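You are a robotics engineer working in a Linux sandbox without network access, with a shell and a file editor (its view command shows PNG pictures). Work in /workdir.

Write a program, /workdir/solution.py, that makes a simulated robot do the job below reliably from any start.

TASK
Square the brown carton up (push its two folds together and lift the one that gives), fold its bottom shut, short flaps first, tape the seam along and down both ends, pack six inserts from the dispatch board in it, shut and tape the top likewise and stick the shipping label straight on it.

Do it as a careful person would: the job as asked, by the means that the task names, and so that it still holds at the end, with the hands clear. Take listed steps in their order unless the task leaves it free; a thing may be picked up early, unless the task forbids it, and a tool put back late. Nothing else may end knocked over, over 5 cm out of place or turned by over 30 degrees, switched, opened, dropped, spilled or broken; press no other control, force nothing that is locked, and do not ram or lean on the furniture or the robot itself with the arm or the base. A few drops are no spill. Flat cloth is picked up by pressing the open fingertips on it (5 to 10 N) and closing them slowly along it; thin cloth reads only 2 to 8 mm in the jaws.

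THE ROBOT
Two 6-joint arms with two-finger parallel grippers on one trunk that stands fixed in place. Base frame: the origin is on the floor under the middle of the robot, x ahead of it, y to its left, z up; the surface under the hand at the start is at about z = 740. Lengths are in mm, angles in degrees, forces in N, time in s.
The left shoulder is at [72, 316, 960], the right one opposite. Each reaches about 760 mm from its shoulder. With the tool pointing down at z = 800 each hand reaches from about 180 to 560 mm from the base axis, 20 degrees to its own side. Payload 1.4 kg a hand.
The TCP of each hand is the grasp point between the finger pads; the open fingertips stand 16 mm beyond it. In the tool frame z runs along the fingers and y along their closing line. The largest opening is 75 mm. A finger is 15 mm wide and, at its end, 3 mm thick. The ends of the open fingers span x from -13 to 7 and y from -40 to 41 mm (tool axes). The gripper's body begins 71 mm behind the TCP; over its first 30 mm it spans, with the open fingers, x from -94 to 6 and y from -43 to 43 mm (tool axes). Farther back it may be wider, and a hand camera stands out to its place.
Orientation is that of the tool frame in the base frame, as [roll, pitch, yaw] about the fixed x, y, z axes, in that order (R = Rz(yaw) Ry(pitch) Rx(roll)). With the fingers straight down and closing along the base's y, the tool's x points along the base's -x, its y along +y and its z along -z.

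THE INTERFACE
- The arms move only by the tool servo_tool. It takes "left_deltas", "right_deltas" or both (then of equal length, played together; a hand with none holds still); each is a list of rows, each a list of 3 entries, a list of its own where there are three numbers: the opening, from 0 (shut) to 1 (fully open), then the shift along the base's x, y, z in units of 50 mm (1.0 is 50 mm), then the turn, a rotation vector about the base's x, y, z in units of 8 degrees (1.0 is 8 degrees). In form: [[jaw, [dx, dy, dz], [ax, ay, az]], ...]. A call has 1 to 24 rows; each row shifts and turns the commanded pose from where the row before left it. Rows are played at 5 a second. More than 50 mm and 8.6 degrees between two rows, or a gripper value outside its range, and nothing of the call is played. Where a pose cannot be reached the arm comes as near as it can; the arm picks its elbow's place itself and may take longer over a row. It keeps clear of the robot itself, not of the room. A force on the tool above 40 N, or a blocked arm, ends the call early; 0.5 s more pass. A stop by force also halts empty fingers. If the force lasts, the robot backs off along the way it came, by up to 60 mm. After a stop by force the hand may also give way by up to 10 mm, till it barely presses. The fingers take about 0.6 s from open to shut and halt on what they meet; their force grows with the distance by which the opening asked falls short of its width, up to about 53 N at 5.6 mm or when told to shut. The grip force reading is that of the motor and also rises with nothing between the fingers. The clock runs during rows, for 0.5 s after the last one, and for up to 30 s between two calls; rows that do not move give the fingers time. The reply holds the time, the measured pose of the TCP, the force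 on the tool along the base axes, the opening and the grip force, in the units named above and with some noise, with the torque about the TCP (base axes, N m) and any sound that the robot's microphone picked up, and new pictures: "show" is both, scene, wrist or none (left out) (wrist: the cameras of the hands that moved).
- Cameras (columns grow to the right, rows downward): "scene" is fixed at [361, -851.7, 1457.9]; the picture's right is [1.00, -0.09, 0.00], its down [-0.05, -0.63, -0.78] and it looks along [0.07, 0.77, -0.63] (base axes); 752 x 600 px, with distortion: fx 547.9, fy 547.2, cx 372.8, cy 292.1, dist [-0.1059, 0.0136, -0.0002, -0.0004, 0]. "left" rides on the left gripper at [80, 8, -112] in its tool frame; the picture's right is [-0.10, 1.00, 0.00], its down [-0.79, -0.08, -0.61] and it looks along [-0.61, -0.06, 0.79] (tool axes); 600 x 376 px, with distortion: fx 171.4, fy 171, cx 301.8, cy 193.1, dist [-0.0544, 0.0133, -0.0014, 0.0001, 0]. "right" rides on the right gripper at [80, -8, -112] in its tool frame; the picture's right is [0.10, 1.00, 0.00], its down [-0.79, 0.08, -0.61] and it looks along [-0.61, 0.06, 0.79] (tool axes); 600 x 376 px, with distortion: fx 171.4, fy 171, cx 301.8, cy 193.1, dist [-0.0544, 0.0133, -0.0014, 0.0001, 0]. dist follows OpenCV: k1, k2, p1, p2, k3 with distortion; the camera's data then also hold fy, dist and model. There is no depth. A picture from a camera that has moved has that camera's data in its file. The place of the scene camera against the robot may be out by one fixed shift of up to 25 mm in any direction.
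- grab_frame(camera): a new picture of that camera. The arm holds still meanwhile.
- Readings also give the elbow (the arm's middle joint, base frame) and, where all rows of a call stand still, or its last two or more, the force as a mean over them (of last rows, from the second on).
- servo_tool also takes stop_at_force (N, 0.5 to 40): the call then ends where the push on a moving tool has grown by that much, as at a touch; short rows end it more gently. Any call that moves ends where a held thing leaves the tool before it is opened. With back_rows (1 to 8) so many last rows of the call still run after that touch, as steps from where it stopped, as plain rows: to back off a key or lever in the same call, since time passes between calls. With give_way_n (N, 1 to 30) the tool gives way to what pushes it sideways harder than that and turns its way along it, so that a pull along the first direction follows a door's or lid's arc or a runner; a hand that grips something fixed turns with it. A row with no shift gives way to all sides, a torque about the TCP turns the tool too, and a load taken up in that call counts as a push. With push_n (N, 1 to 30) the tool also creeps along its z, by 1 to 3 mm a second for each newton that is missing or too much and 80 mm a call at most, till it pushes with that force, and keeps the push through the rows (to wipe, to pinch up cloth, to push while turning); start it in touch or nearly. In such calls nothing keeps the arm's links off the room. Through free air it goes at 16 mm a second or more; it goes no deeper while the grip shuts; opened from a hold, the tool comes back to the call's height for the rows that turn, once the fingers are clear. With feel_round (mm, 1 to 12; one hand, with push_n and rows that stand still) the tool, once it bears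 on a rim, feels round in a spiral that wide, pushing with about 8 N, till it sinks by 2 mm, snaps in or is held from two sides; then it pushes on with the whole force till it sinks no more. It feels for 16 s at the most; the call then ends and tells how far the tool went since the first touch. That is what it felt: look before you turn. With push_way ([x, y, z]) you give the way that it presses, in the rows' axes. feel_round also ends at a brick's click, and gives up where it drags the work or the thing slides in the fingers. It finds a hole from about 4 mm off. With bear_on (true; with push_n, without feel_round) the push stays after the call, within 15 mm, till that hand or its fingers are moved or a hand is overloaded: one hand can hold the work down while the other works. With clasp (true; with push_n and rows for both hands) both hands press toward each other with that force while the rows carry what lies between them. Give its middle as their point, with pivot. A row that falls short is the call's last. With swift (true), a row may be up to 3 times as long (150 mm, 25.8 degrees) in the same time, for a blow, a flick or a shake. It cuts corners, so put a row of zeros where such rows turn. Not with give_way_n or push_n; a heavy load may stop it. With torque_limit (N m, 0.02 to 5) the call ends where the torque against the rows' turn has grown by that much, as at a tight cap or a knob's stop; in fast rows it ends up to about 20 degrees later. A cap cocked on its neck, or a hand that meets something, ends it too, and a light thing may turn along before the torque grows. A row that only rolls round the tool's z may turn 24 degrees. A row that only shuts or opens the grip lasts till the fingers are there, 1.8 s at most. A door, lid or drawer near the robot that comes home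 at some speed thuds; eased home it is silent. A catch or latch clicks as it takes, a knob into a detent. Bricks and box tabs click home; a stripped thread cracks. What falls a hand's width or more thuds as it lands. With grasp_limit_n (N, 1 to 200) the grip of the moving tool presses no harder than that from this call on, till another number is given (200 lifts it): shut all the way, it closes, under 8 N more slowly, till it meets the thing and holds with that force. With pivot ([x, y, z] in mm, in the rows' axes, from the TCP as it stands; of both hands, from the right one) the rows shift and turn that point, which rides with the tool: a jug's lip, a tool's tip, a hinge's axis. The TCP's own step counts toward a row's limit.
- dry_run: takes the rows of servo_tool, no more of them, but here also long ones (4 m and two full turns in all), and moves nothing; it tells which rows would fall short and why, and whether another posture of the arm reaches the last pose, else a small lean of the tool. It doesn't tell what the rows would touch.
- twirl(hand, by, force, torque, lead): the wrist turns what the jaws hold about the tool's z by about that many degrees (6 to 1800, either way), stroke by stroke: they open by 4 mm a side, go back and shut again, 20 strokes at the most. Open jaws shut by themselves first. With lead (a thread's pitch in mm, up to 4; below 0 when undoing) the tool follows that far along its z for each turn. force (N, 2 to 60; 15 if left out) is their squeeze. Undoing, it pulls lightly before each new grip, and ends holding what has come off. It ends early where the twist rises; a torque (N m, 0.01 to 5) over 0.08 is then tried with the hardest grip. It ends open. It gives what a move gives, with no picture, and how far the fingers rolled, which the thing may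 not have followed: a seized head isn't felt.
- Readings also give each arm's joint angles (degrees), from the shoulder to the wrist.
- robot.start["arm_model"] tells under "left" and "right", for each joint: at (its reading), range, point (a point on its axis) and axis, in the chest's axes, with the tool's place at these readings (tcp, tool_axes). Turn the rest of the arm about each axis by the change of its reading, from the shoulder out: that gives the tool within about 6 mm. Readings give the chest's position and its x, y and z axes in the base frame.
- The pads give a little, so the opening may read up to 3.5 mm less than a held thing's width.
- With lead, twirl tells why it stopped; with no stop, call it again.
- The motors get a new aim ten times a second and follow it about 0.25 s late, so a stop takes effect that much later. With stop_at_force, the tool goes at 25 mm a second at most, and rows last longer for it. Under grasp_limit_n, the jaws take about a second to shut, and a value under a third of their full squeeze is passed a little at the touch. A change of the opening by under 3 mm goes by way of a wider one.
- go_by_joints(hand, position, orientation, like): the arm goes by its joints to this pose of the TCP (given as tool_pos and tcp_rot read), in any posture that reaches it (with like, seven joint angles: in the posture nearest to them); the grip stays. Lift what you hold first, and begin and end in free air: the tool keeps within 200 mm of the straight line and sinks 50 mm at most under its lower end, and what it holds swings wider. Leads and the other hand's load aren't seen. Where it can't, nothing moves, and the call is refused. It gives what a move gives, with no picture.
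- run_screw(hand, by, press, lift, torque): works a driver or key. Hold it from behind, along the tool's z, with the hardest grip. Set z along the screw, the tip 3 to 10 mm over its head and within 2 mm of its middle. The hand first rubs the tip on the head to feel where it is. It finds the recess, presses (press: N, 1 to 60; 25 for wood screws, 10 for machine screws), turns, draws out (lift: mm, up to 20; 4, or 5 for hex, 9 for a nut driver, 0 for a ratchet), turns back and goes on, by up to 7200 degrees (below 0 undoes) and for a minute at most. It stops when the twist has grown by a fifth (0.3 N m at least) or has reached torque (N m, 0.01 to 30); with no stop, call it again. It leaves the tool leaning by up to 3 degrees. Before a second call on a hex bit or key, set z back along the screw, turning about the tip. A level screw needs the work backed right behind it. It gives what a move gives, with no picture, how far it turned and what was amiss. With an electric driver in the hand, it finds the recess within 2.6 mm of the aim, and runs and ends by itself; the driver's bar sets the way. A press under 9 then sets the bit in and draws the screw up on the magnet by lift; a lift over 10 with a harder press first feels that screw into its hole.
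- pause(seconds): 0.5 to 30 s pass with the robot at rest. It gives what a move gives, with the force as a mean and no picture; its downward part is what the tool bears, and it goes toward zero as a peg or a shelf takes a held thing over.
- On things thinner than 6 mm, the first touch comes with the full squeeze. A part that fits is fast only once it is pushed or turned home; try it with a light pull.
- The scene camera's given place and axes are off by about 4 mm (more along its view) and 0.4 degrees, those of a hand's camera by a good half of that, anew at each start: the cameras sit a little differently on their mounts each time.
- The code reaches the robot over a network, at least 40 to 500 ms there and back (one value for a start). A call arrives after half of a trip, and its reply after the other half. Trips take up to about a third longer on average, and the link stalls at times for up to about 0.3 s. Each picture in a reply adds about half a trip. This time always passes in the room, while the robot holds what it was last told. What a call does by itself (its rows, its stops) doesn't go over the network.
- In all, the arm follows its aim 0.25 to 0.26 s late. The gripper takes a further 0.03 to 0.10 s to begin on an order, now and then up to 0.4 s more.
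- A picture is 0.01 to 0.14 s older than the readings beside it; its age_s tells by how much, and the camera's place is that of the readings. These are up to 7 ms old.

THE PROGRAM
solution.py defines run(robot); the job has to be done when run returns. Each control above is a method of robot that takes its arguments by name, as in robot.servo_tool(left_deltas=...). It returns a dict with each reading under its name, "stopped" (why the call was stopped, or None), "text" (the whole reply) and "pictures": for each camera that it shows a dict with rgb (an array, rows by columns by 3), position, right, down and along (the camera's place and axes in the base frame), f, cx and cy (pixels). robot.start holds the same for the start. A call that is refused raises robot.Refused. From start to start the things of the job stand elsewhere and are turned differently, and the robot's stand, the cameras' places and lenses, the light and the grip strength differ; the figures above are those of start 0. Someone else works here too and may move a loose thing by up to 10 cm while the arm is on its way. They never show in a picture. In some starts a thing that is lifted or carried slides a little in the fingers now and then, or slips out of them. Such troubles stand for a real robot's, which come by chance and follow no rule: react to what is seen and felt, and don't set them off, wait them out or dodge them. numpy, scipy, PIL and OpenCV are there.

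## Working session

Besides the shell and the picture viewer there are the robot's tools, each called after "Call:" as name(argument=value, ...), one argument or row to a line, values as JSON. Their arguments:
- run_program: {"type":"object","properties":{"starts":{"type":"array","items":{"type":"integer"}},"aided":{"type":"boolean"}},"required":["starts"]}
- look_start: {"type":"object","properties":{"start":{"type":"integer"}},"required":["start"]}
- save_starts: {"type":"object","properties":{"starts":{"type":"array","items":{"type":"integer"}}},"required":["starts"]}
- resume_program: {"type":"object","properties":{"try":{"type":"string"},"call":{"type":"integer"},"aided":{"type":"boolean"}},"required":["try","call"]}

Start 0 reads:
t: 0.0
left_tool_pos: [186.2, 518.3, 960.0]
left_tcp_rot: [-180.0, -0.4, -179.2]
left_ft_force: [-0.4, -1.3, 0.7]
left_torque: [0.0, -0.01, -0.01]
left_opening: 75.0
left_grip_force: 0.0
left_joint angles: [-51.9, 1.6, 0.0, 107.6, 71.0, 90.3, -51.1]
left_elbow: [77.0, 321.9, 1223.8]
right_tool_pos: [267.3, -24.5, 964.1]
right_tcp_rot: [179.2, -0.3, -178.6]
right_ft_force: [0.1, -0.4, -0.7]
right_torque: [-0.02, 0.0, -0.02]
right_opening: 75.0
right_grip_force: 0.0
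right_joint angles: [47.4, 22.2, 0.0, 81.6, 75.8, 89.2, 46.0]
right_elbow: [141.2, -212.2, 1203.9]
chest position: [-0.2, -0.3, 960.0]
chest axes: [[1.0, 0.0004, 0.0], [-0.0004, 1.0, 0.0], [0.0, 0.0, 1.0]]
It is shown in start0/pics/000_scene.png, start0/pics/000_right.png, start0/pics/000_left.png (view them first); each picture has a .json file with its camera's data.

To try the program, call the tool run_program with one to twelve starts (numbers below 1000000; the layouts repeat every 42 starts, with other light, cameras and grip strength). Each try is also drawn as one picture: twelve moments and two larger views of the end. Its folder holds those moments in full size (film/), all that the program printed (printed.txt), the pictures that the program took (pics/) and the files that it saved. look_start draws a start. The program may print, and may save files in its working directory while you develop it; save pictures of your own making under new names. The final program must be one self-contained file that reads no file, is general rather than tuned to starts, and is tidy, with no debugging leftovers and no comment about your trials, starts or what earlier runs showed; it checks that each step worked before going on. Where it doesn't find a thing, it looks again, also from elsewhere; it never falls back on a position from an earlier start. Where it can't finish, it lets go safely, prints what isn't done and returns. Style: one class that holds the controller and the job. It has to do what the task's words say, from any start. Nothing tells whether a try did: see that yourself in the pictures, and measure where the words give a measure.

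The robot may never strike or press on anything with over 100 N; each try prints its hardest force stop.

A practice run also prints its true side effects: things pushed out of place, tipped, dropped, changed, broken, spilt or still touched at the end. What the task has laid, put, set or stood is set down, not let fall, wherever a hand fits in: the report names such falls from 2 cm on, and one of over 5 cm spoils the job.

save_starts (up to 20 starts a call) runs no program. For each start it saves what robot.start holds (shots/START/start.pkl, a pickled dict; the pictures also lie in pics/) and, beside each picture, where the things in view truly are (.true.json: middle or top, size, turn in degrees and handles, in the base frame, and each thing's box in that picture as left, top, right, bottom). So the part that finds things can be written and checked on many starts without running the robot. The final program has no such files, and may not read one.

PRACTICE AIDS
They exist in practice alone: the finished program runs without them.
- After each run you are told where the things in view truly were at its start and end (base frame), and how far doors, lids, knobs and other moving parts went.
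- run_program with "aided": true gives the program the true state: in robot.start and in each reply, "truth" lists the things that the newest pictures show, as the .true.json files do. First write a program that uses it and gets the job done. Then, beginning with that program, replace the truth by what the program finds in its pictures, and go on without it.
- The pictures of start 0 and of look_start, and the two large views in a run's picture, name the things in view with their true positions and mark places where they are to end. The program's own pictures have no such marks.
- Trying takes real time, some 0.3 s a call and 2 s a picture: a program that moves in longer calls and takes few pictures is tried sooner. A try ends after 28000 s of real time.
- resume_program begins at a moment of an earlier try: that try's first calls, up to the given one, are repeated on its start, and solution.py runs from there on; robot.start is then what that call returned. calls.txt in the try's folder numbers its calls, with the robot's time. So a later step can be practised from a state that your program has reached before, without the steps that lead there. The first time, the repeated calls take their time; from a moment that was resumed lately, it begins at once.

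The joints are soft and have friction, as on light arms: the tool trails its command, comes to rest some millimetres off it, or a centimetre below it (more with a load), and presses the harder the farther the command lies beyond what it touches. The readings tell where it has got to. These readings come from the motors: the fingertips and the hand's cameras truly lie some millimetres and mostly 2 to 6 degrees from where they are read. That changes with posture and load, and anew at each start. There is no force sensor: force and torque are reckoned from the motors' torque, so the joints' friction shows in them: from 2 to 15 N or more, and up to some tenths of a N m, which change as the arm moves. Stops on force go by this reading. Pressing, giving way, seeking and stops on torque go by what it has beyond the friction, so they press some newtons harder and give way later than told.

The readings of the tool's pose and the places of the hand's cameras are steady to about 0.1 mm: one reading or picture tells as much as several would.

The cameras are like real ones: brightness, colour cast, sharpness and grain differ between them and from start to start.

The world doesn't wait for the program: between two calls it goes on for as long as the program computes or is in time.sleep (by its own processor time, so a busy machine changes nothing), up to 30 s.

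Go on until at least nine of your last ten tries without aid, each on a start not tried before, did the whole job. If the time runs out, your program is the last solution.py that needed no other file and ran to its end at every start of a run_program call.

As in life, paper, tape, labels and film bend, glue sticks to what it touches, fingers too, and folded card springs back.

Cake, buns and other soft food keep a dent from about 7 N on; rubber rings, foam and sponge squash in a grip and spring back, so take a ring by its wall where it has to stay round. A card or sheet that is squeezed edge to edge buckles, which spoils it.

```bash
cd /workdir; ls -laR . | head -100; nproc; free -g; python3 -c "import sys, numpy, scipy, cv2, PIL; print(sys.version, numpy.__version__, scipy.__version__, cv2.__version__, PIL.__version__)"
```

```text
.:
total 16
drwxr-xr-x  4 agent agent 4096 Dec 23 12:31 .
drwxr-xr-x 22 root  root  4096 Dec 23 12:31 ..
drwxr-xr-x  2 agent agent 4096 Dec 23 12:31 pics
drwxr-xr-x  3 agent agent 4096 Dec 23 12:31 start0

./pics:
total 8
drwxr-xr-x 2 agent agent 4096 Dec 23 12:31 .
drwxr-xr-x 4 agent agent 4096 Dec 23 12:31 ..

./start0:
total 12
drwxr-xr-x 3 agent agent 4096 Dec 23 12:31 .
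drwxr-xr-x 4 agent agent 4096 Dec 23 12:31 ..
drwxr-xr-x 2 agent agent 4096 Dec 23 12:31 pics

./start0/pics:
total 1156
drwxr-xr-x 2 agent agent   4096 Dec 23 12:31 .
drwxr-xr-x 3 agent agent   4096 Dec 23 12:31 ..
-rw-r--r-- 1 agent agent    277 Jan  1  1970 000_left.json
-rw-r--r-- 1 agent agent 287502 Jan  1  1970 000_left.png
-rw-r--r-- 1 agent agent    275 Jan  1  1970 000_right.json
-rw-r--r-- 1 agent agent 308131 Jan  1  1970 000_right.png
-rw-r--r-- 1 agent agent    277 Jan  1  1970 000_scene.json
-rw-r--r-- 1 agent agent 559495 Jan  1  1970 000_scene.png
2
               total        used        free      shared  buff/cache   available
Mem:               3           0           3           0           0           3
Swap:              0           0           0
3.13.15 (main, Aug  5 2026, 12:25:43) [GCC 15.3.0] 2.3.5 1.16.1 4.12.0 12.3.0
```

View /workdir/start0/pics/000_scene.png

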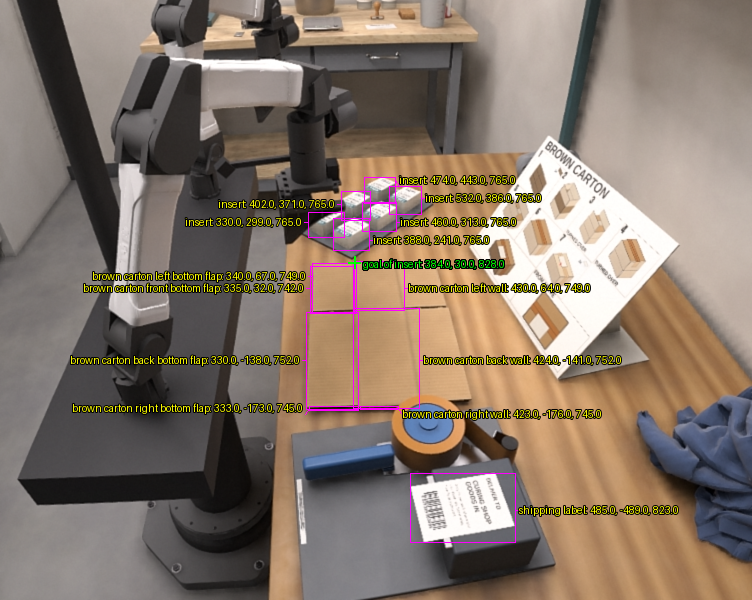

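View /workdir/start0/pics/000_right.png

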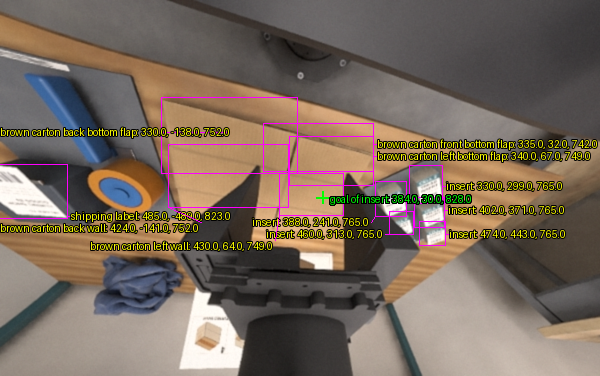

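View /workdir/start0/pics/000_left.png

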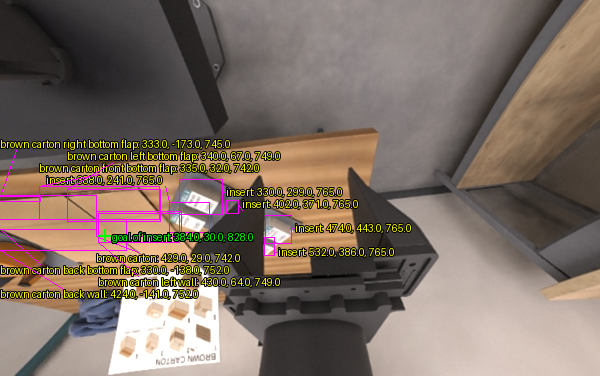

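Call:
save_starts(
  starts=[0,1,2,3,4,5,6,7,8,9,10,11,12,13,14,15,16,17,18,19],
)

```text
shots/0: start.pkl, pics/000_scene.true.json, pics/000_right.true.json, pics/000_left.true.json
shots/1: start.pkl, pics/000_scene.true.json, pics/000_right.true.json, pics/000_left.true.json
shots/2: start.pkl, pics/000_scene.true.json, pics/000_right.true.json, pics/000_left.true.json
shots/3: start.pkl, pics/000_scene.true.json, pics/000_right.true.json, pics/000_left.true.json
shots/4: start.pkl, pics/000_scene.true.json, pics/000_right.true.json, pics/000_left.true.json
shots/5: start.pkl, pics/000_scene.true.json, pics/000_right.true.json, pics/000_left.true.json
shots/6: start.pkl, pics/000_scene.true.json, pics/000_right.true.json, pics/000_left.true.json
shots/7: start.pkl, pics/000_scene.true.json, pics/000_right.true.json, pics/000_left.true.json
shots/8: start.pkl, pics/000_scene.true.json, pics/000_right.true.json, pics/000_left.true.json
shots/9: start.pkl, pics/000_scene.true.json, pics/000_right.true.json, pics/000_left.true.json
shots/10: start.pkl, pics/000_scene.true.json, pics/000_right.true.json, pics/000_left.true.json
shots/11: start.pkl, pics/000_scene.true.json, pics/000_right.true.json, pics/000_left.true.json
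shots/12: start.pkl, pics/000_scene.true.json, pics/000_right.true.json, pics/000_left.true.json
shots/13: start.pkl, pics/000_scene.true.json, pics/000_right.true.json, pics/000_left.true.json
shots/14: start.pkl, pics/000_scene.true.json, pics/000_right.true.json, pics/000_left.true.json
shots/15: start.pkl, pics/000_scene.true.json, pics/000_right.true.json, pics/000_left.true.json
shots/16: start.pkl, pics/000_scene.true.json, pics/000_right.true.json, pics/000_left.true.json
shots/17: start.pkl, pics/000_scene.true.json, pics/000_right.true.json, pics/000_left.true.json
shots/18: start.pkl, pics/000_scene.true.json, pics/000_right.true.json, pics/000_left.true.json
shots/19: start.pkl, pics/000_scene.true.json, pics/000_right.true.json, pics/000_left.true.json
```

```bash
cd /workdir; cat start0/pics/*.json; ls -R shots | head -30
```

```text
{"position": [107.7, 525.1, 1073.4], "right": [0.0832, 0.9966, -0.0011], "down": [0.7917, -0.0654, 0.6074], "along": [0.6052, -0.0514, -0.7944], "f": 171.4, "cx": 301.8, "cy": 193.1, "fy": 171.0, "dist": [-0.0544, 0.0133, -0.0014, 0.0001, 0], "model": "radial", "age_s": 0.023}{"position": [188.2, -34.3, 1076.5], "right": [-0.1213, 0.9926, 0.0138], "down": [0.7879, 0.0878, 0.6096], "along": [0.6038, 0.0848, -0.7926], "f": 171.4, "cx": 301.8, "cy": 193.1, "fy": 171.0, "dist": [-0.0544, 0.0133, -0.0014, 0.0001, 0], "model": "radial", "age_s": 0.035}{"position": [361.0, -851.7, 1457.9], "right": [0.9962, -0.0868, 0.0], "down": [-0.0547, -0.6278, -0.7765], "along": [0.0674, 0.7736, -0.6301], "f": 547.9, "cx": 372.8, "cy": 292.1, "fy": 547.2, "dist": [-0.1059, 0.0136, -0.0002, -0.0004, 0], "model": "radial", "age_s": 0.038}shots:
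0
1
10
11
12
13
14
15
16
17
18
19
2
3
4
5
6
7
8
9

shots/0:
pics
start.pkl

shots/0/pics:
000_left.json
000_left.png
000_left.true.json
```

```bash
cd /workdir; ls shots/0/pics; python3 -c "
import json,pickle
d=json.load(open('shots/0/pics/000_scene.true.json'))
print(json.dumps(d)[:6000])
s=pickle.load(open('shots/0/start.pkl','rb'))
for k,v in s.items():
    if k=='pictures':
        for c,p in v.items(): print(c,{a:(b if a!='rgb' else b.shape) for a,b in p.items()})
    else: print(k,v)
"
```

```text
000_left.json
000_left.png
000_left.true.json
000_right.json
000_right.png
000_right.true.json
000_scene.json
000_scene.png
000_scene.true.json
{"time_s": 0.0, "things": [{"name": "brown carton", "centre": [429.0, 29.0, 742.0], "size": [240.0, 101.0, 4.0], "yaw": -92.0, "tilt": 0, "foot_top_z": [740.0, 743.0]}, {"name": "insert", "centre": [388.0, 241.0, 765.0], "size": [48.0, 72.0, 34.0], "yaw": 134.0, "tilt": 0, "foot_top_z": [748.0, 782.0], "box": [333, 218, 369, 250]}, {"name": "brown carton inside", "top": [384.0, 30.0, 828.0], "size": [228.0, 158.0], "yaw": -92.0}, {"name": "insert", "centre": [330.0, 299.0, 765.0], "size": [48.0, 72.0, 34.0], "yaw": 136.0, "tilt": 0, "foot_top_z": [748.0, 782.0], "box": [308, 212, 344, 237]}, {"name": "insert", "centre": [474.0, 443.0, 765.0], "size": [48.0, 72.0, 34.0], "yaw": 133.0, "tilt": 0, "foot_top_z": [748.0, 782.0], "box": [364, 177, 395, 203]}, {"name": "insert", "centre": [460.0, 313.0, 765.0], "size": [48.0, 72.0, 34.0], "yaw": 135.0, "tilt": 0, "foot_top_z": [748.0, 782.0], "box": [362, 202, 396, 231]}, {"name": "insert", "centre": [402.0, 371.0, 765.0], "size": [48.0, 72.0, 34.0], "yaw": 137.0, "tilt": 0, "foot_top_z": [748.0, 782.0], "box": [341, 191, 370, 220]}, {"name": "insert", "centre": [532.0, 386.0, 765.0],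 "size": [48.0, 72.0, 34.0], "yaw": 136.0, "tilt": 0, "foot_top_z": [748.0, 782.0], "box": [389, 186, 421, 214]}, {"name": "shipping label", "centre": [485.0, -489.0, 823.0], "size": [76.0, 114.0, 0.0], "yaw": -86.0, "tilt": 0, "foot_top_z": [822.0, 824.0], "box": [410, 473, 515, 542]}, {"name": "brown carton front bottom flap", "centre": [335.0, 32.0, 742.0], "handles": [[301.0, 72.0, 742.0]], "moves": "turns", "axis": [0.03, 1.0, 0.0], "pivot": [378.0, 31.0, 742.0], "now": 0.0, "shut_open": [90.0, 0.0], "box": [310, 266, 354, 313]}, {"name": "brown carton left bottom flap", "centre": [340.0, 67.0, 749.0], "handles": [[304.0, 40.0, 750.0]], "moves": "turns", "axis": [-0.03, -1.0, 0.03], "pivot": [383.0, 66.0, 749.0], "now": 0.0, "shut_open": [90.0, 0.0], "box": [312, 263, 356, 313]}, {"name": "brown carton back bottom flap", "centre": [330.0, -138.0, 752.0], "handles": [[294.0, -176.0, 752.0]], "moves": "turns", "axis": [-0.03, -1.0, 0.0], "pivot": [373.0, -139.0, 752.0], "now": 0.0, "shut_open": [90.0, 0.0], "box": [306, 312, 358, 409]}, {"name": "brown carton right bottom flap", "centre": [333.0, -173.0, 745.0], "handles": [[299.0, -145.0, 744.0]], "moves": "turns", "axis": [0.03, 1.0, -0.03], "pivot": [376.0, -175.0, 745.0], "now": -0.0, "shut_open": [90.0, 0.0], "box": [309, 406, 358, 410]}, {"name": "brown carton left wall", "centre": [430.0, 64.0, 749.0], "moves": "turns", "axis": [-1.0, 0.03, 0.0], "pivot": [427.0, -21.0, 750.0], "now": 2.0, "shut_open": [90.0, 0.0], "box": [353, 261, 404, 310]}, {"name": "brown carton back wall", "centre": [424.0, -141.0, 752.0], "moves": "turns", "axis": [-1.0, 0.03, 0.0], "pivot": [421.0, -261.0, 750.0], "now": 178.0, "shut_open": [90.0, 0.0], "box": [353, 308, 419, 408]}, {"name": "brown carton right wall", "centre": [423.0,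 -176.0, 745.0], "moves": "turns", "axis": [-1.0, 0.03, 0.0], "pivot": [425.0, -91.0, 743.0], "now": 2.0, "shut_open": [90.0, 0.0], "box": [360, 406, 398, 409]}]}
stopped None
text t: 0.0
left_tool_pos: [186.2, 518.3, 960.0]
left_tcp_rot: [-180.0, -0.4, -179.2]
left_ft_force: [-0.4, -1.3, 0.7]
left_torque: [0.0, -0.01, -0.01]
left_opening: 75.0
left_grip_force: 0.0
left_joint angles: [-51.9, 1.6, 0.0, 107.6, 71.0, 90.3, -51.1]
left_elbow: [77.0, 321.9, 1223.8]
right_tool_pos: [267.3, -24.5, 964.1]
right_tcp_rot: [179.2, -0.3, -178.6]
right_ft_force: [0.1, -0.4, -0.7]
right_torque: [-0.02, 0.0, -0.02]
right_opening: 75.0
right_grip_force: 0.0
right_joint angles: [47.4, 22.2, 0.0, 81.6, 75.8, 89.2, 46.0]
right_elbow: [141.2, -212.2, 1203.9]
chest position: [-0.2, -0.3, 960.0]
chest axes: [[1.0, 0.0004, 0.0], [-0.0004, 1.0, 0.0], [0.0, 0.0, 1.0]]
t 0.0
left_tool_pos [186.2, 518.3, 960.0]
left_tcp_rot [-180.0, -0.4, -179.2]
left_ft_force [-0.4, -1.3, 0.7]
left_torque [0.0, -0.01, -0.01]
left_opening 75.0
left_grip_force 0.0
left_joint angles [-51.9, 1.6, 0.0, 107.6, 71.0, 90.3, -51.1]
left_elbow [77.0, 321.9, 1223.8]
right_tool_pos [267.3, -24.5, 964.1]
right_tcp_rot [179.2, -0.3, -178.6]
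right_ft_force [0.1, -0.4, -0.7]
right_torque [-0.02, 0.0, -0.02]
right_opening 75.0
right_grip_force 0.0
right_joint angles [47.4, 22.2, 0.0, 81.6, 75.8, 89.2, 46.0]
right_elbow [141.2, -212.2, 1203.9]
chest position [-0.2, -0.3, 960.0]
chest axes [[1.0, 0.0004, 0.0], [-0.0004, 1.0, 0.0], [0.0, 0.0, 1.0]]
scene {'position': array([ 361. , -851.7, 1457.9]), 'right': array([ 0.9962, -0.0868,  0.    ]), 'down': array([-0.0547, -0.6278, -0.7765]), 'along': array([ 0.0674,  0.7736, -0.6301]), 'f': 547.9, 'cx': 372.8, 'cy': 292.1, 'fy': 547.2, 'dist': array([-0.1059,  0.0136, -0.0002, -0.0004,  0.    ]), 'model': 'radial', 'age_s': 0.038, 'rgb': (600, 752, 3)}
right {'position': array([ 188.2,  -34.3, 1076.5]), 'right': array([-0.1213,  0.9926,  0.0138]), 'down': array([0.7879, 0.0878, 0.6096]), 'along': array([ 0.6038,  0.0848, -0.7926]), 'f': 171.4, 'cx': 301.8, 'cy': 193.1, 'fy': 171.0, 'dist': array([-0.0544,  0.0133, -0.0014,  0.0001,  0.    ]), 'model': 'radial', 'age_s': 0.035, 'rgb': (376, 600, 3)}
left {'position': array([ 107.7,  525.1, 1073.4]), 'right': array([ 0.0832,  0.9966, -0.0011]), 'down': array([ 0.7917, -0.0654,  0.6074]), 'along': array([ 0.6052, -0.0514, -0.7944]), 'f': 171.4, 'cx': 301.8, 'cy': 193.1, 'fy': 171.0, 'dist': array([-0.0544,  0.0133, -0.0014,  0.0001,  0.    ]), 'model': 'radial', 'age_s': 0.023, 'rgb': (376, 600, 3)}
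arm_model {'left': {'at': [-51.92, 1.63, 0.0, 107.6, 71.03, 90.3, -51.1], 'range': [[-148.0, 173.0], [-88.0, 118.0], [0.0, 0.0], [2.0, 175.0], [-88.0, 88.0], [2.0, 178.0], [-118.0, 118.0]], 'point': [[60.0, 300.0, -40.9], [72.4, 315.7, 0.0], [72.4, 315.7, 0.0], [77.0, 321.6, 263.9], [231.8, 519.3, 239.9], [256.0, 550.1, 165.7], [231.4, 519.0, 130.6]], 'axis': [[0.0, 0.0, -1.0], [-0.7872, 0.6167, 0.0], [0.0, 0.0, 0.0], [-0.7872, 0.6167, 0.0], [-0.7872, 0.6167, 0.0], [0.6167, 0.7872, -0.0045], [0.0068, 0.0004, 1.0]], 'slides': [False, False, False, False, False, False, False], 'tcp': [186.5, 518.4, -0.1], 'tool_axes': [[-0.9999, -0.0144, 0.0068], [-0.0144, 0.9999, -0.0003], [-0.0068, -0.0004, -1.0]]}, 'right': {'at': [47.36, 22.19, 0.0, 81.62, 75.8, 89.22, 45.99], 'range': [[-148.0, 173.0], [-88.0, 118.0], [0.0, 0.0], [2.0, 175.0], [-88.0, 88.0], [2.0, 178.0], [-118.0, 118.0]], 'point': [[60.0, -300.0, -40.9], [73.5, -285.3, 0.0], [73.5, -285.3, 0.0], [141.1, -211.9, 244.5], [311.9, -26.4, 244.2], [339.0, 3.1, 170.5], [312.1, -25.5, 135.0]], 'axis': [[0.0, 0.0, 1.0], [-0.7357, 0.6774, 0.0], [0.0, 0.0, 0.0], [-0.7357, 0.6774, 0.0], [-0.7357, 0.6774, 0.0], [-0.6773, -0.7356, -0.0069], [-0.0054, 0.0143, -0.9999]], 'slides': [False, False, False, False, False, False, False], 'tcp': [267.4, -24.7, 4.2], 'tool_axes': [[-0.9997, -0.024, 0.005], [-0.024, 0.9996, 0.0144], [-0.0054, 0.0143, -0.9999]]}}
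```

```bash
cd /workdir; python3 -c "
from PIL import Image
im=Image.open('shots/0/pics/000_scene.png'); print(im.size)
im.crop((440,120,700,400)).resize((1300,1400),Image.LANCZOS).save('/tmp/a.png')
im.crop((260,380,580,600)).resize((1280,880),Image.LANCZOS).save('/tmp/b.png')
"
```

```text
(752, 600)
```

View /tmp/a.png

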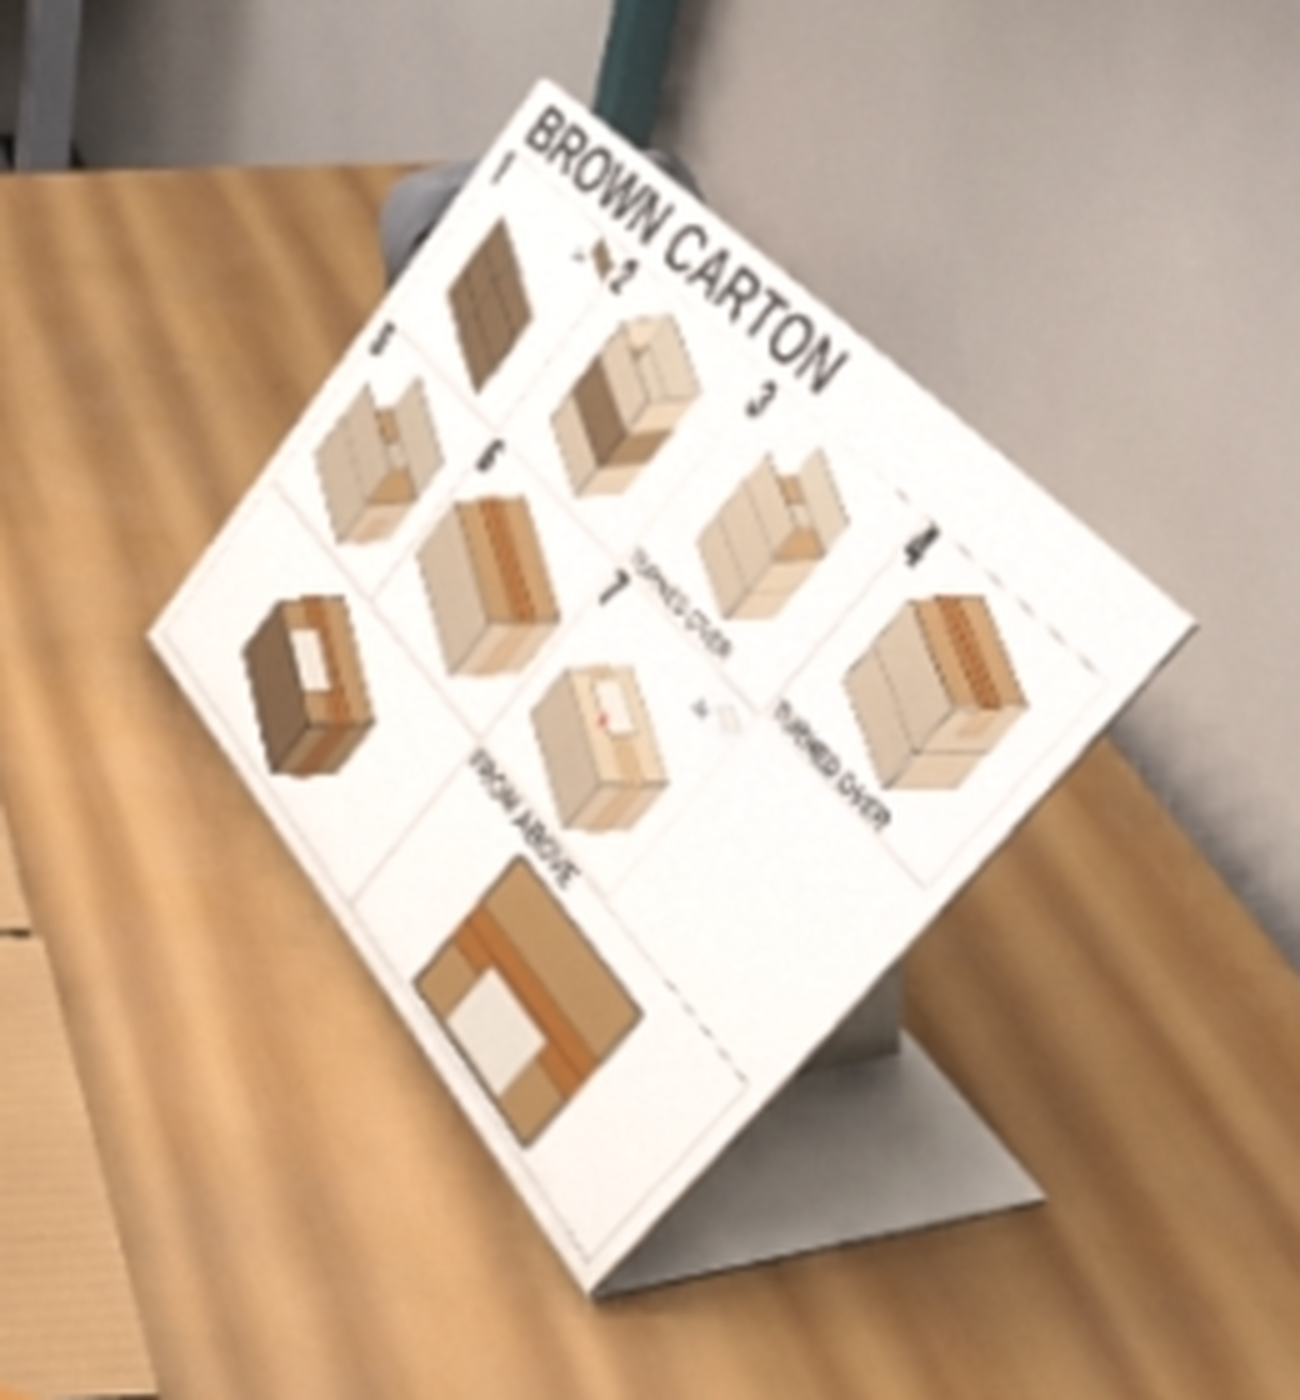

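View /tmp/b.png

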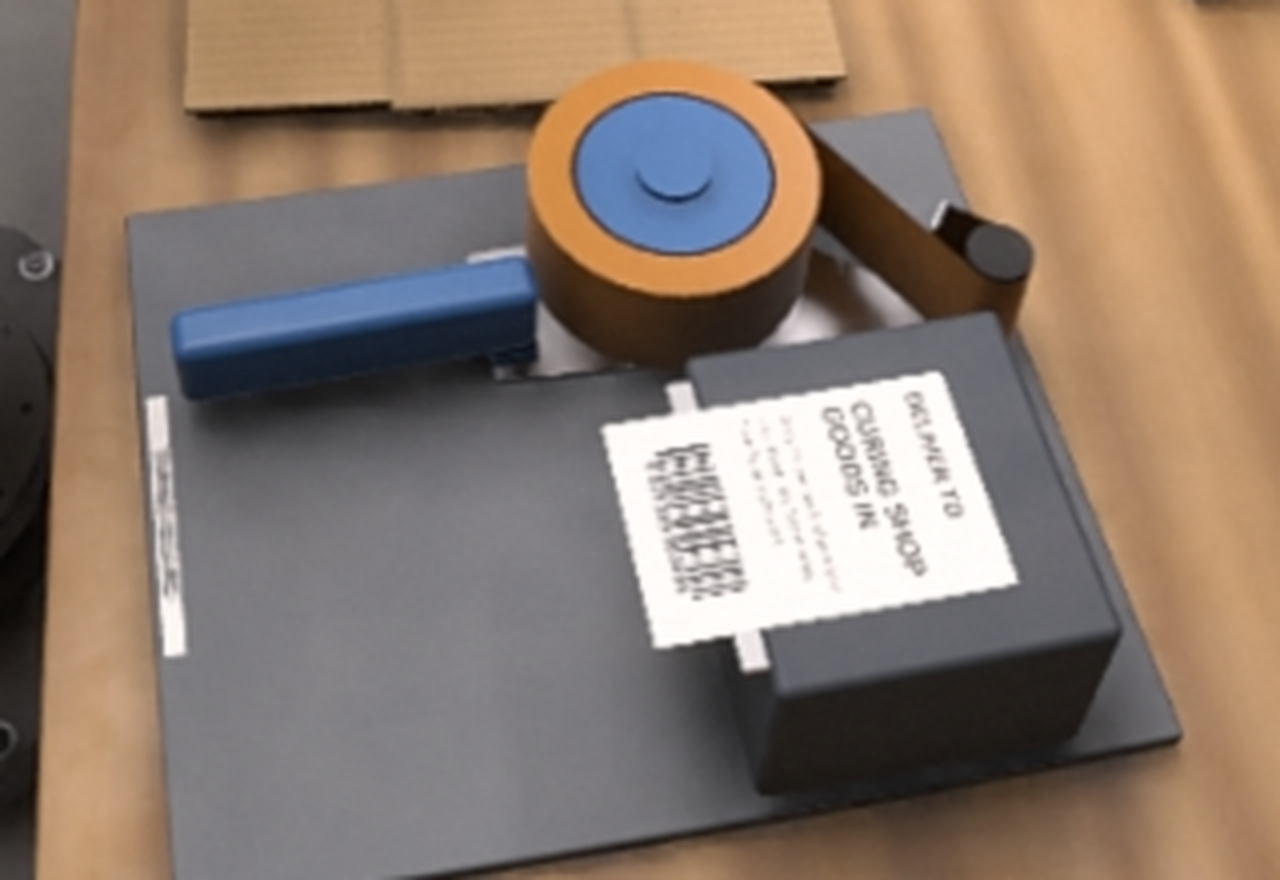

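```bash
cd /workdir; python3 -c "
from PIL import Image
for k in range(0,20,6):
    W=Image.new('RGB',(752*3,600*2))
    for i in range(6):
        if k+i<20: W.paste(Image.open(f'shots/{k+i}/pics/000_scene.png'),((i%3)*752,(i//3)*600))
    W.save(f'/tmp/m{k}.png')
import json
for s in range(20):
    T={}
    for c in ['scene','left','right']:
        for t in json.load(open(f'shots/{s}/pics/000_{c}.true.json'))['things']:
            T[(t['name'],tuple(t.get('centre',t.get('top'))))]=t
    print('---',s)
    for k,t in T.items():
        if 'flap' in k[0] or 'wall' in k[0] : continue
        print('  ',k,t.get('size'),t.get('yaw'))
" | head -150
```

```text
--- 0
   ('brown carton', (429.0, 29.0, 742.0)) [240.0, 101.0, 4.0] -92.0
   ('insert', (388.0, 241.0, 765.0)) [48.0, 72.0, 34.0] 134.0
   ('brown carton inside', (384.0, 30.0, 828.0)) [228.0, 158.0] -92.0
   ('insert', (330.0, 299.0, 765.0)) [48.0, 72.0, 34.0] 136.0
   ('insert', (474.0, 443.0, 765.0)) [48.0, 72.0, 34.0] 133.0
   ('insert', (460.0, 313.0, 765.0)) [48.0, 72.0, 34.0] 135.0
   ('insert', (402.0, 371.0, 765.0)) [48.0, 72.0, 34.0] 137.0
   ('insert', (532.0, 386.0, 765.0)) [48.0, 72.0, 34.0] 136.0
   ('shipping label', (485.0, -489.0, 823.0)) [76.0, 114.0, 0.0] -86.0
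--- 1
   ('insert', (629.0, 220.0, 765.0)) [48.0, 72.0, 34.0] -101.0
   ('brown carton inside', (466.0, 28.0, 828.0)) [228.0, 158.0] -92.0
   ('insert', (445.0, 341.0, 765.0)) [48.0, 72.0, 34.0] -101.0
   ('insert', (645.0, 300.0, 765.0)) [48.0, 72.0, 34.0] -103.0
   ('insert', (529.0, 240.0, 765.0)) [48.0, 72.0, 34.0] -100.0
   ('insert', (429.0, 261.0, 765.0)) [48.0, 72.0, 34.0] -104.0
   ('insert', (545.0, 320.0, 765.0)) [48.0, 72.0, 34.0] -102.0
   ('shipping label', (532.0, -476.0, 823.0)) [76.0, 114.0, 0.0] -87.0
   ('dispatch board', (533.0, 281.0, 744.0)) [180.0, 320.0, 8.0] -102.0
--- 2
   ('brown carton', (338.0, -74.0, 742.0)) [240.0, 101.0, 4.0] -91.0
   ('insert', (539.0, 170.0, 765.0)) [48.0, 72.0, 34.0] 21.0
   ('brown carton inside', (294.0, -73.0, 828.0)) [228.0, 158.0] -91.0
   ('insert', (464.0, 137.0, 765.0)) [48.0, 72.0, 34.0] 24.0
   ('insert', (424.0, 231.0, 765.0)) [48.0, 72.0, 34.0] 23.0
   ('insert', (383.0, 324.0, 765.0)) [48.0, 72.0, 34.0] 22.0
   ('insert', (499.0, 263.0, 765.0)) [48.0, 72.0, 34.0] 25.0
   ('insert', (458.0, 357.0, 765.0)) [48.0, 72.0, 34.0] 24.0
   ('shipping label', (443.0, -582.0, 823.0)) [76.0, 114.0, 0.0] -91.0
   ('dispatch board', (463.0, 243.0, 744.0)) [180.0, 320.0, 8.0] 23.0
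--- 3
   ('brown carton', (410.0, 71.0, 742.0)) [240.0, 101.0, 4.0] -92.0
   ('insert', (482.0, 480.0, 765.0)) [48.0, 72.0, 34.0] 120.0
   ('brown carton inside', (365.0, 73.0, 828.0)) [228.0, 158.0] -92.0
   ('insert', (354.0, 301.0, 765.0)) [48.0, 72.0, 34.0] 121.0
   ('insert', (526.0, 410.0, 765.0)) [48.0, 72.0, 34.0] 123.0
   ('insert', (440.0, 356.0, 765.0)) [48.0, 72.0, 34.0] 122.0
   ('insert', (310.0, 370.0, 765.0)) [48.0, 72.0, 34.0] 123.0
   ('insert', (396.0, 425.0, 765.0)) [48.0, 72.0, 34.0] 124.0
   ('shipping label', (470.0, -433.0, 823.0)) [76.0, 114.0, 0.0] -91.0
   ('dispatch board', (421.0, 392.0, 744.0)) [180.0, 320.0, 8.0] 122.0
--- 4
   ('brown carton', (520.0, 72.0, 742.0)) [240.0, 101.0, 4.0] -93.0
   ('insert', (514.0, 499.0, 765.0)) [48.0, 72.0, 34.0] -137.0
   ('brown carton inside', (476.0, 75.0, 828.0)) [228.0, 158.0] -93.0
   ('insert', (582.0, 423.0, 765.0)) [48.0, 72.0, 34.0] -138.0
   ('insert', (589.0, 292.0, 765.0)) [48.0, 72.0, 34.0] -137.0
   ('insert', (521.0, 368.0, 765.0)) [48.0, 72.0, 34.0] -136.0
   ('insert', (650.0, 347.0, 765.0)) [48.0, 72.0, 34.0] -139.0
   ('insert', (453.0, 444.0, 765.0)) [48.0, 72.0, 34.0] -140.0
   ('shipping label', (599.0, -429.0, 823.0)) [76.0, 114.0, 0.0] -88.0
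--- 5
   ('insert', (503.0, 356.0, 765.0)) [48.0, 72.0, 34.0] 31.0
   ('brown carton inside', (442.0, 119.0, 828.0)) [228.0, 158.0] -85.0
   ('insert', (574.0, 397.0, 765.0)) [48.0, 72.0, 34.0] 28.0
   ('insert', (452.0, 444.0, 765.0)) [48.0, 72.0, 34.0] 30.0
   ('insert', (401.0, 532.0, 765.0)) [48.0, 72.0, 34.0] 29.0
   ('insert', (472.0, 573.0, 765.0)) [48.0, 72.0, 34.0] 31.0
   ('insert', (523.0, 485.0, 765.0)) [48.0, 72.0, 34.0] 32.0
   ('shipping label', (497.0, -389.0, 823.0)) [76.0, 114.0, 0.0] -80.0
   ('dispatch board', (490.0, 461.0, 744.0)) [180.0, 320.0, 8.0] 30.0
--- 6
   ('insert', (524.0, 230.0, 765.0)) [48.0, 72.0, 34.0] 83.0
   ('brown carton inside', (489.0, 3.0, 828.0)) [228.0, 158.0] -122.0
   ('insert', (635.0, 299.0, 765.0)) [48.0, 72.0, 34.0] 81.0
   ('insert', (534.0, 311.0, 765.0)) [48.0, 72.0, 34.0] 85.0
   ('insert', (423.0, 241.0, 765.0)) [48.0, 72.0, 34.0] 82.0
   ('insert', (626.0, 218.0, 765.0)) [48.0, 72.0, 34.0] 84.0
   ('insert', (432.0, 323.0, 765.0)) [48.0, 72.0, 34.0] 84.0
   ('shipping label', (578.0, -540.0, 823.0)) [76.0, 114.0, 0.0] -85.0
--- 7
   ('brown carton', (395.0, 50.0, 742.0)) [240.0, 101.0, 4.0] -86.0
   ('insert', (501.0, 255.0, 765.0)) [48.0, 72.0, 34.0] 172.0
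   ('brown carton inside', (351.0, 47.0, 828.0)) [228.0, 158.0] -86.0
   ('insert', (513.0, 356.0, 765.0)) [48.0, 72.0, 34.0] 173.0
   ('insert', (431.0, 366.0, 765.0)) [48.0, 72.0, 34.0] 175.0
   ('insert', (444.0, 467.0, 765.0)) [48.0, 72.0, 34.0] 171.0
   ('insert', (419.0, 265.0, 765.0)) [48.0, 72.0, 34.0] 174.0
   ('insert', (525.0, 458.0, 765.0)) [48.0, 72.0, 34.0] 174.0
   ('shipping label', (472.0, -481.0, 823.0)) [76.0, 114.0, 0.0] -96.0
   ('dispatch board', (473.0, 365.0, 744.0)) [180.0, 320.0, 8.0] 173.0
--- 8
   ('insert', (559.0, 299.0, 765.0)) [48.0, 72.0, 34.0] -105.0
   ('brown carton inside', (468.0, 74.0, 828.0)) [228.0, 158.0] -115.0
   ('insert', (484.0, 406.0, 765.0)) [48.0, 72.0, 34.0] -106.0
   ('insert', (363.0, 356.0, 765.0)) [48.0, 72.0, 34.0] -108.0
   ('insert', (461.0, 327.0, 765.0)) [48.0, 72.0, 34.0] -104.0
   ('insert', (386.0, 435.0, 765.0)) [48.0, 72.0, 34.0] -105.0
   ('insert', (582.0, 378.0, 765.0)) [48.0, 72.0, 34.0] -107.0
   ('shipping label', (588.0, -490.0, 823.0)) [76.0, 114.0, 0.0] -75.0
   ('dispatch board', (469.0, 368.0, 744.0)) [180.0, 320.0, 8.0] -106.0
--- 9
   ('brown carton', (411.0, 61.0, 742.0)) [240.0, 101.0, 4.0] -85.0
   ('insert', (417.0, 281.0, 765.0)) [48.0, 72.0, 34.0] 82.0
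   ('brown carton inside', (367.0, 57.0, 828.0)) [228.0, 158.0] -85.0
   ('insert', (428.0, 362.0, 765.0)) [48.0, 72.0, 34.0] 84.0
   ('insert', (327.0, 376.0, 765.0)) [48.0, 72.0, 34.0] 83.0
   ('insert', (518.0, 266.0, 765.0)) [48.0, 72.0, 34.0] 83.0
   ('insert', (316.0, 295.0, 765.0)) [48.0, 72.0, 34.0] 81.0
   ('insert', (529.0, 347.0, 765.0)) [48.0, 72.0, 34.0] 80.0
   ('shipping label', (448.0, -477.0, 823.0)) [76.0, 114.0, 0.0] -95.0
   ('dispatch board', (426.0, 321.0, 744.0)) [180.0, 320.0, 8.0] 82.0
--- 10
   ('insert', (446.0, 392.0, 765.0)) [48.0, 72.0, 34.0] -101.0
   ('brown carton inside', (509.0, 166.0, 828.0)) [228.0, 158.0] -113.0
   ('insert', (460.0, 473.0, 765.0)) [48.0, 72.0, 34.0] -98.0
   ('insert', (547.0, 375.0, 765.0)) [48.0, 72.0, 34.0] -97.0
   ('insert', (648.0, 358.0, 765.0)) [48.0, 72.0, 34.0] -98.0
   ('insert', (661.0, 439.0, 765.0)) [48.0, 72.0, 34.0] -100.0
   ('insert', (560.0, 456.0, 765.0)) [48.0, 72.0, 34.0] -99.0
   ('shipping label', (590.0, -385.0, 823.0)) [76.0, 114.0, 0.0] -90.0
   ('dispatch board', (550.0, 416.0, 744.0)) [180.0, 320.0, 8.0] -99.0
--- 11
   ('insert', (391.0, 349.0, 765.0)) [48.0, 72.0, 34.0] 14.0
   ('brown carton inside', (462.0, 36.0, 828.0)) [228.0, 158.0] -97.0
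   ('insert', (496.0, 271.0, 765.0)) [48.0, 72.0, 34.0] 12.0
   ('insert', (416.0, 251.0, 765.0)) [48.0, 72.0, 34.0] 15.0
   ('insert', (470.0, 370.0, 765.0)) [48.0, 72.0, 34.0] 16.0
   ('insert', (366.0, 448.0, 765.0)) [48.0, 72.0, 34.0] 13.0
   ('insert', (445.0, 469.0, 765.0)) [48.0, 72.0, 34.0] 15.0
   ('shipping label', (542.0, -486.0, 823.0)) [76.0, 114.0, 0.0] -85.0
   ('dispatch board', (432.0, 356.0, 744.0)) [180.0, 320.0, 8.0] 14.0
--- 12
   ('brown carton', (385.0, -15.0, 742.0)) [240.0, 101.0, 4.0] -90.0
   ('insert', (409.0, 188.0, 765.0)) [48.0, 72.0, 34.0] -150.0
   ('brown carton inside', (340.0, -15.0, 828.0)) [228.0, 158.0] -90.0
   ('insert', (382.0, 406.0, 765.0)) [48.0, 72.0, 34.0] -150.0
   ('insert', (481.0, 227.0, 765.0)) [48.0, 72.0, 34.0] -152.0
   ('insert', (432.0, 316.0, 765.0)) [48.0, 72.0, 34.0] -151.0
   ('insert', (311.0, 366.0, 765.0)) [48.0, 72.0, 34.0] -153.0
   ('insert', (360.0, 277.0, 765.0)) [48.0, 72.0, 34.0] -149.0
   ('shipping label', (440.0, -535.0, 823.0)) [76.0, 114.0, 0.0] -90.0
   ('dispatch board', (394.0, 300.0, 744.0)) [180.0, 320.0, 8.0] -151.0
--- 13
   ('brown carton', (521.0, 140.0, 742.0)) [240.0, 101.0, 4.0] -93.0
   ('insert', (501.0, 423.0, 765.0)) [48.0, 72.0, 34.0] -86.0
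   ('brown carton inside', (476.0, 142.0, 828.0)) [228.0, 158.0] -93.0
   ('insert', (399.0, 416.0, 765.0)) [48.0, 72.0, 34.0] -85.0
   ('insert', (608.0, 348.0, 765.0)) [48.0, 72.0, 34.0] -85.0
   ('insert', (506.0, 341.0, 765.0)) [48.0, 72.0, 34.0] -84.0
   ('insert', (405.0, 335.0, 765.0)) [48.0, 72.0, 34.0] -88.0
   ('insert', (603.0, 430.0, 765.0)) [48.0, 72.0, 34.0] -87.0
   ('shipping label', (524.0, -375.0, 823.0)) [76.0, 114.0, 0.0] -89.0
   ('dispatch board', (500.0, 382.0, 744.0)) [180.0, 320.0, 8.0] -86.0
   ('blue tape gun', (479.0, -237.0, 777.0)) [307.0, 125.0, 58.0] 3.0
--- 14
   ('brown carton', (436.0, 67.0, 742.0)) [240.0, 101.0, 4.0] -93.0
   ('insert', (535.0, 371.0, 765.0)) [48.0, 72.0, 34.0] -35.0
   ('brown carton inside', (391.0, 70.0, 828.0)) [228.0, 158.0] -93.0
```

View /tmp/m0.png

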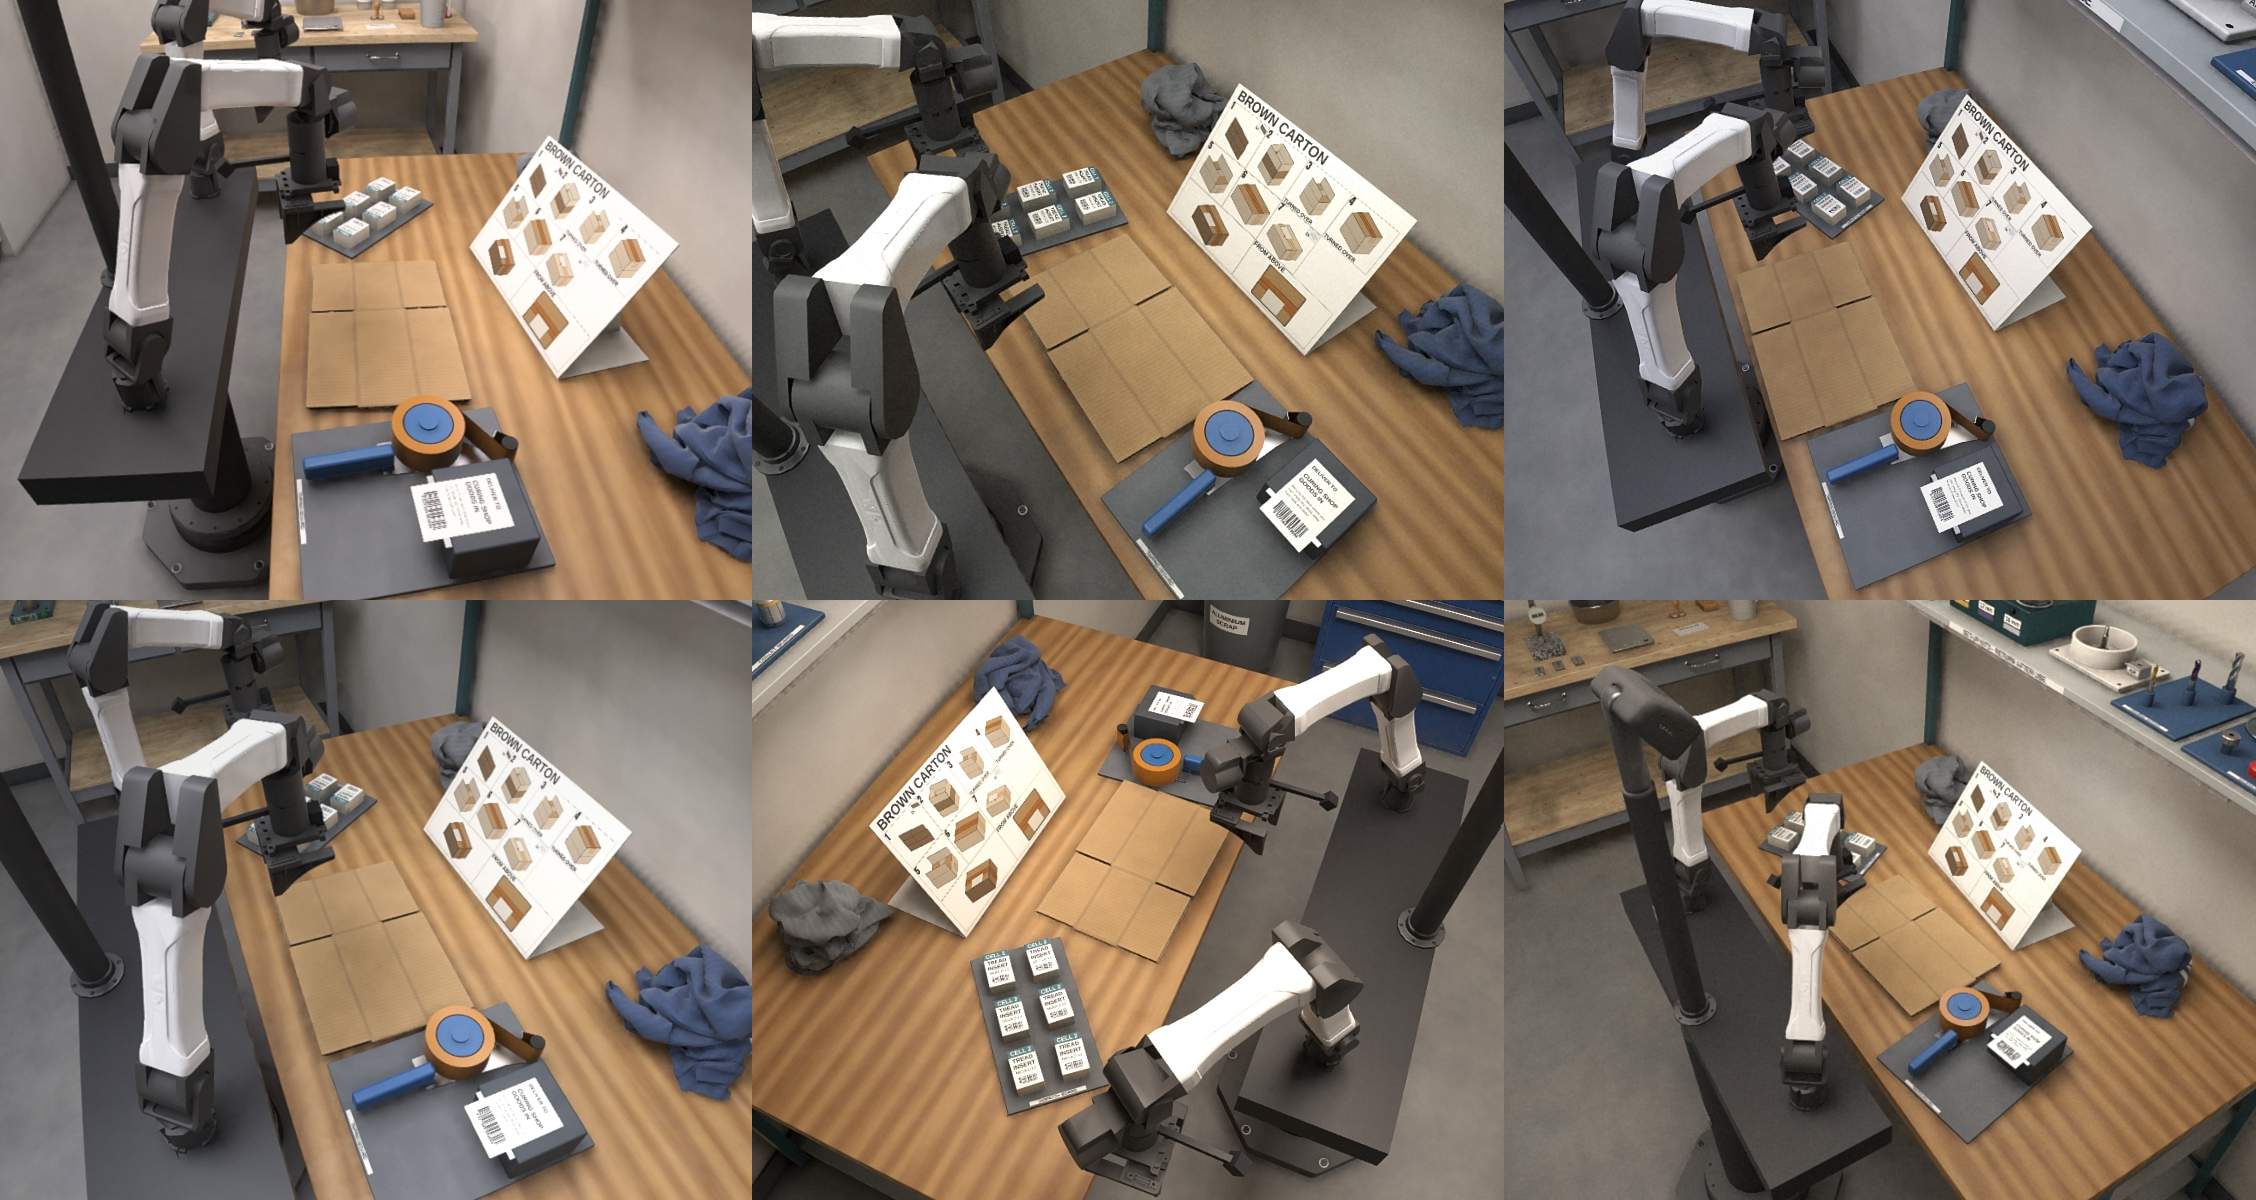

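Call:
save_starts(
  starts=[20,21,22,23,24,25,26,27,28,29,30,31,32,33,34,35,36,37,38,39],
)

```text
shots/20: start.pkl, pics/000_scene.true.json, pics/000_right.true.json, pics/000_left.true.json
shots/21: start.pkl, pics/000_scene.true.json, pics/000_right.true.json, pics/000_left.true.json
shots/22: start.pkl, pics/000_scene.true.json, pics/000_right.true.json, pics/000_left.true.json
shots/23: start.pkl, pics/000_scene.true.json, pics/000_right.true.json, pics/000_left.true.json
shots/24: start.pkl, pics/000_scene.true.json, pics/000_right.true.json, pics/000_left.true.json
shots/25: start.pkl, pics/000_scene.true.json, pics/000_right.true.json, pics/000_left.true.json
shots/26: start.pkl, pics/000_scene.true.json, pics/000_right.true.json, pics/000_left.true.json
shots/27: start.pkl, pics/000_scene.true.json, pics/000_right.true.json, pics/000_left.true.json
shots/28: start.pkl, pics/000_scene.true.json, pics/000_right.true.json, pics/000_left.true.json
shots/29: start.pkl, pics/000_scene.true.json, pics/000_right.true.json, pics/000_left.true.json
shots/30: start.pkl, pics/000_scene.true.json, pics/000_right.true.json, pics/000_left.true.json
shots/31: start.pkl, pics/000_scene.true.json, pics/000_right.true.json, pics/000_left.true.json
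shots/32: start.pkl, pics/000_scene.true.json, pics/000_right.true.json, pics/000_left.true.json
shots/33: start.pkl, pics/000_scene.true.json, pics/000_right.true.json, pics/000_left.true.json
shots/34: start.pkl, pics/000_scene.true.json, pics/000_right.true.json, pics/000_left.true.json
shots/35: start.pkl, pics/000_scene.true.json, pics/000_right.true.json, pics/000_left.true.json
shots/36: start.pkl, pics/000_scene.true.json, pics/000_right.true.json, pics/000_left.true.json
shots/37: start.pkl, pics/000_scene.true.json, pics/000_right.true.json, pics/000_left.true.json
shots/38: start.pkl, pics/000_scene.true.json, pics/000_right.true.json, pics/000_left.true.json
shots/39: start.pkl, pics/000_scene.true.json, pics/000_right.true.json, pics/000_left.true.json
```

Call:
save_starts(
  starts=[40,41,42,43,44,45],
)

```text
shots/40: start.pkl, pics/000_scene.true.json, pics/000_right.true.json, pics/000_left.true.json
shots/41: start.pkl, pics/000_scene.true.json, pics/000_right.true.json, pics/000_left.true.json
shots/42: start.pkl, pics/000_scene.true.json, pics/000_right.true.json, pics/000_left.true.json
shots/43: start.pkl, pics/000_scene.true.json, pics/000_right.true.json, pics/000_left.true.json
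shots/44: start.pkl, pics/000_scene.true.json, pics/000_right.true.json, pics/000_left.true.json
shots/45: start.pkl, pics/000_scene.true.json, pics/000_right.true.json, pics/000_left.true.json
```

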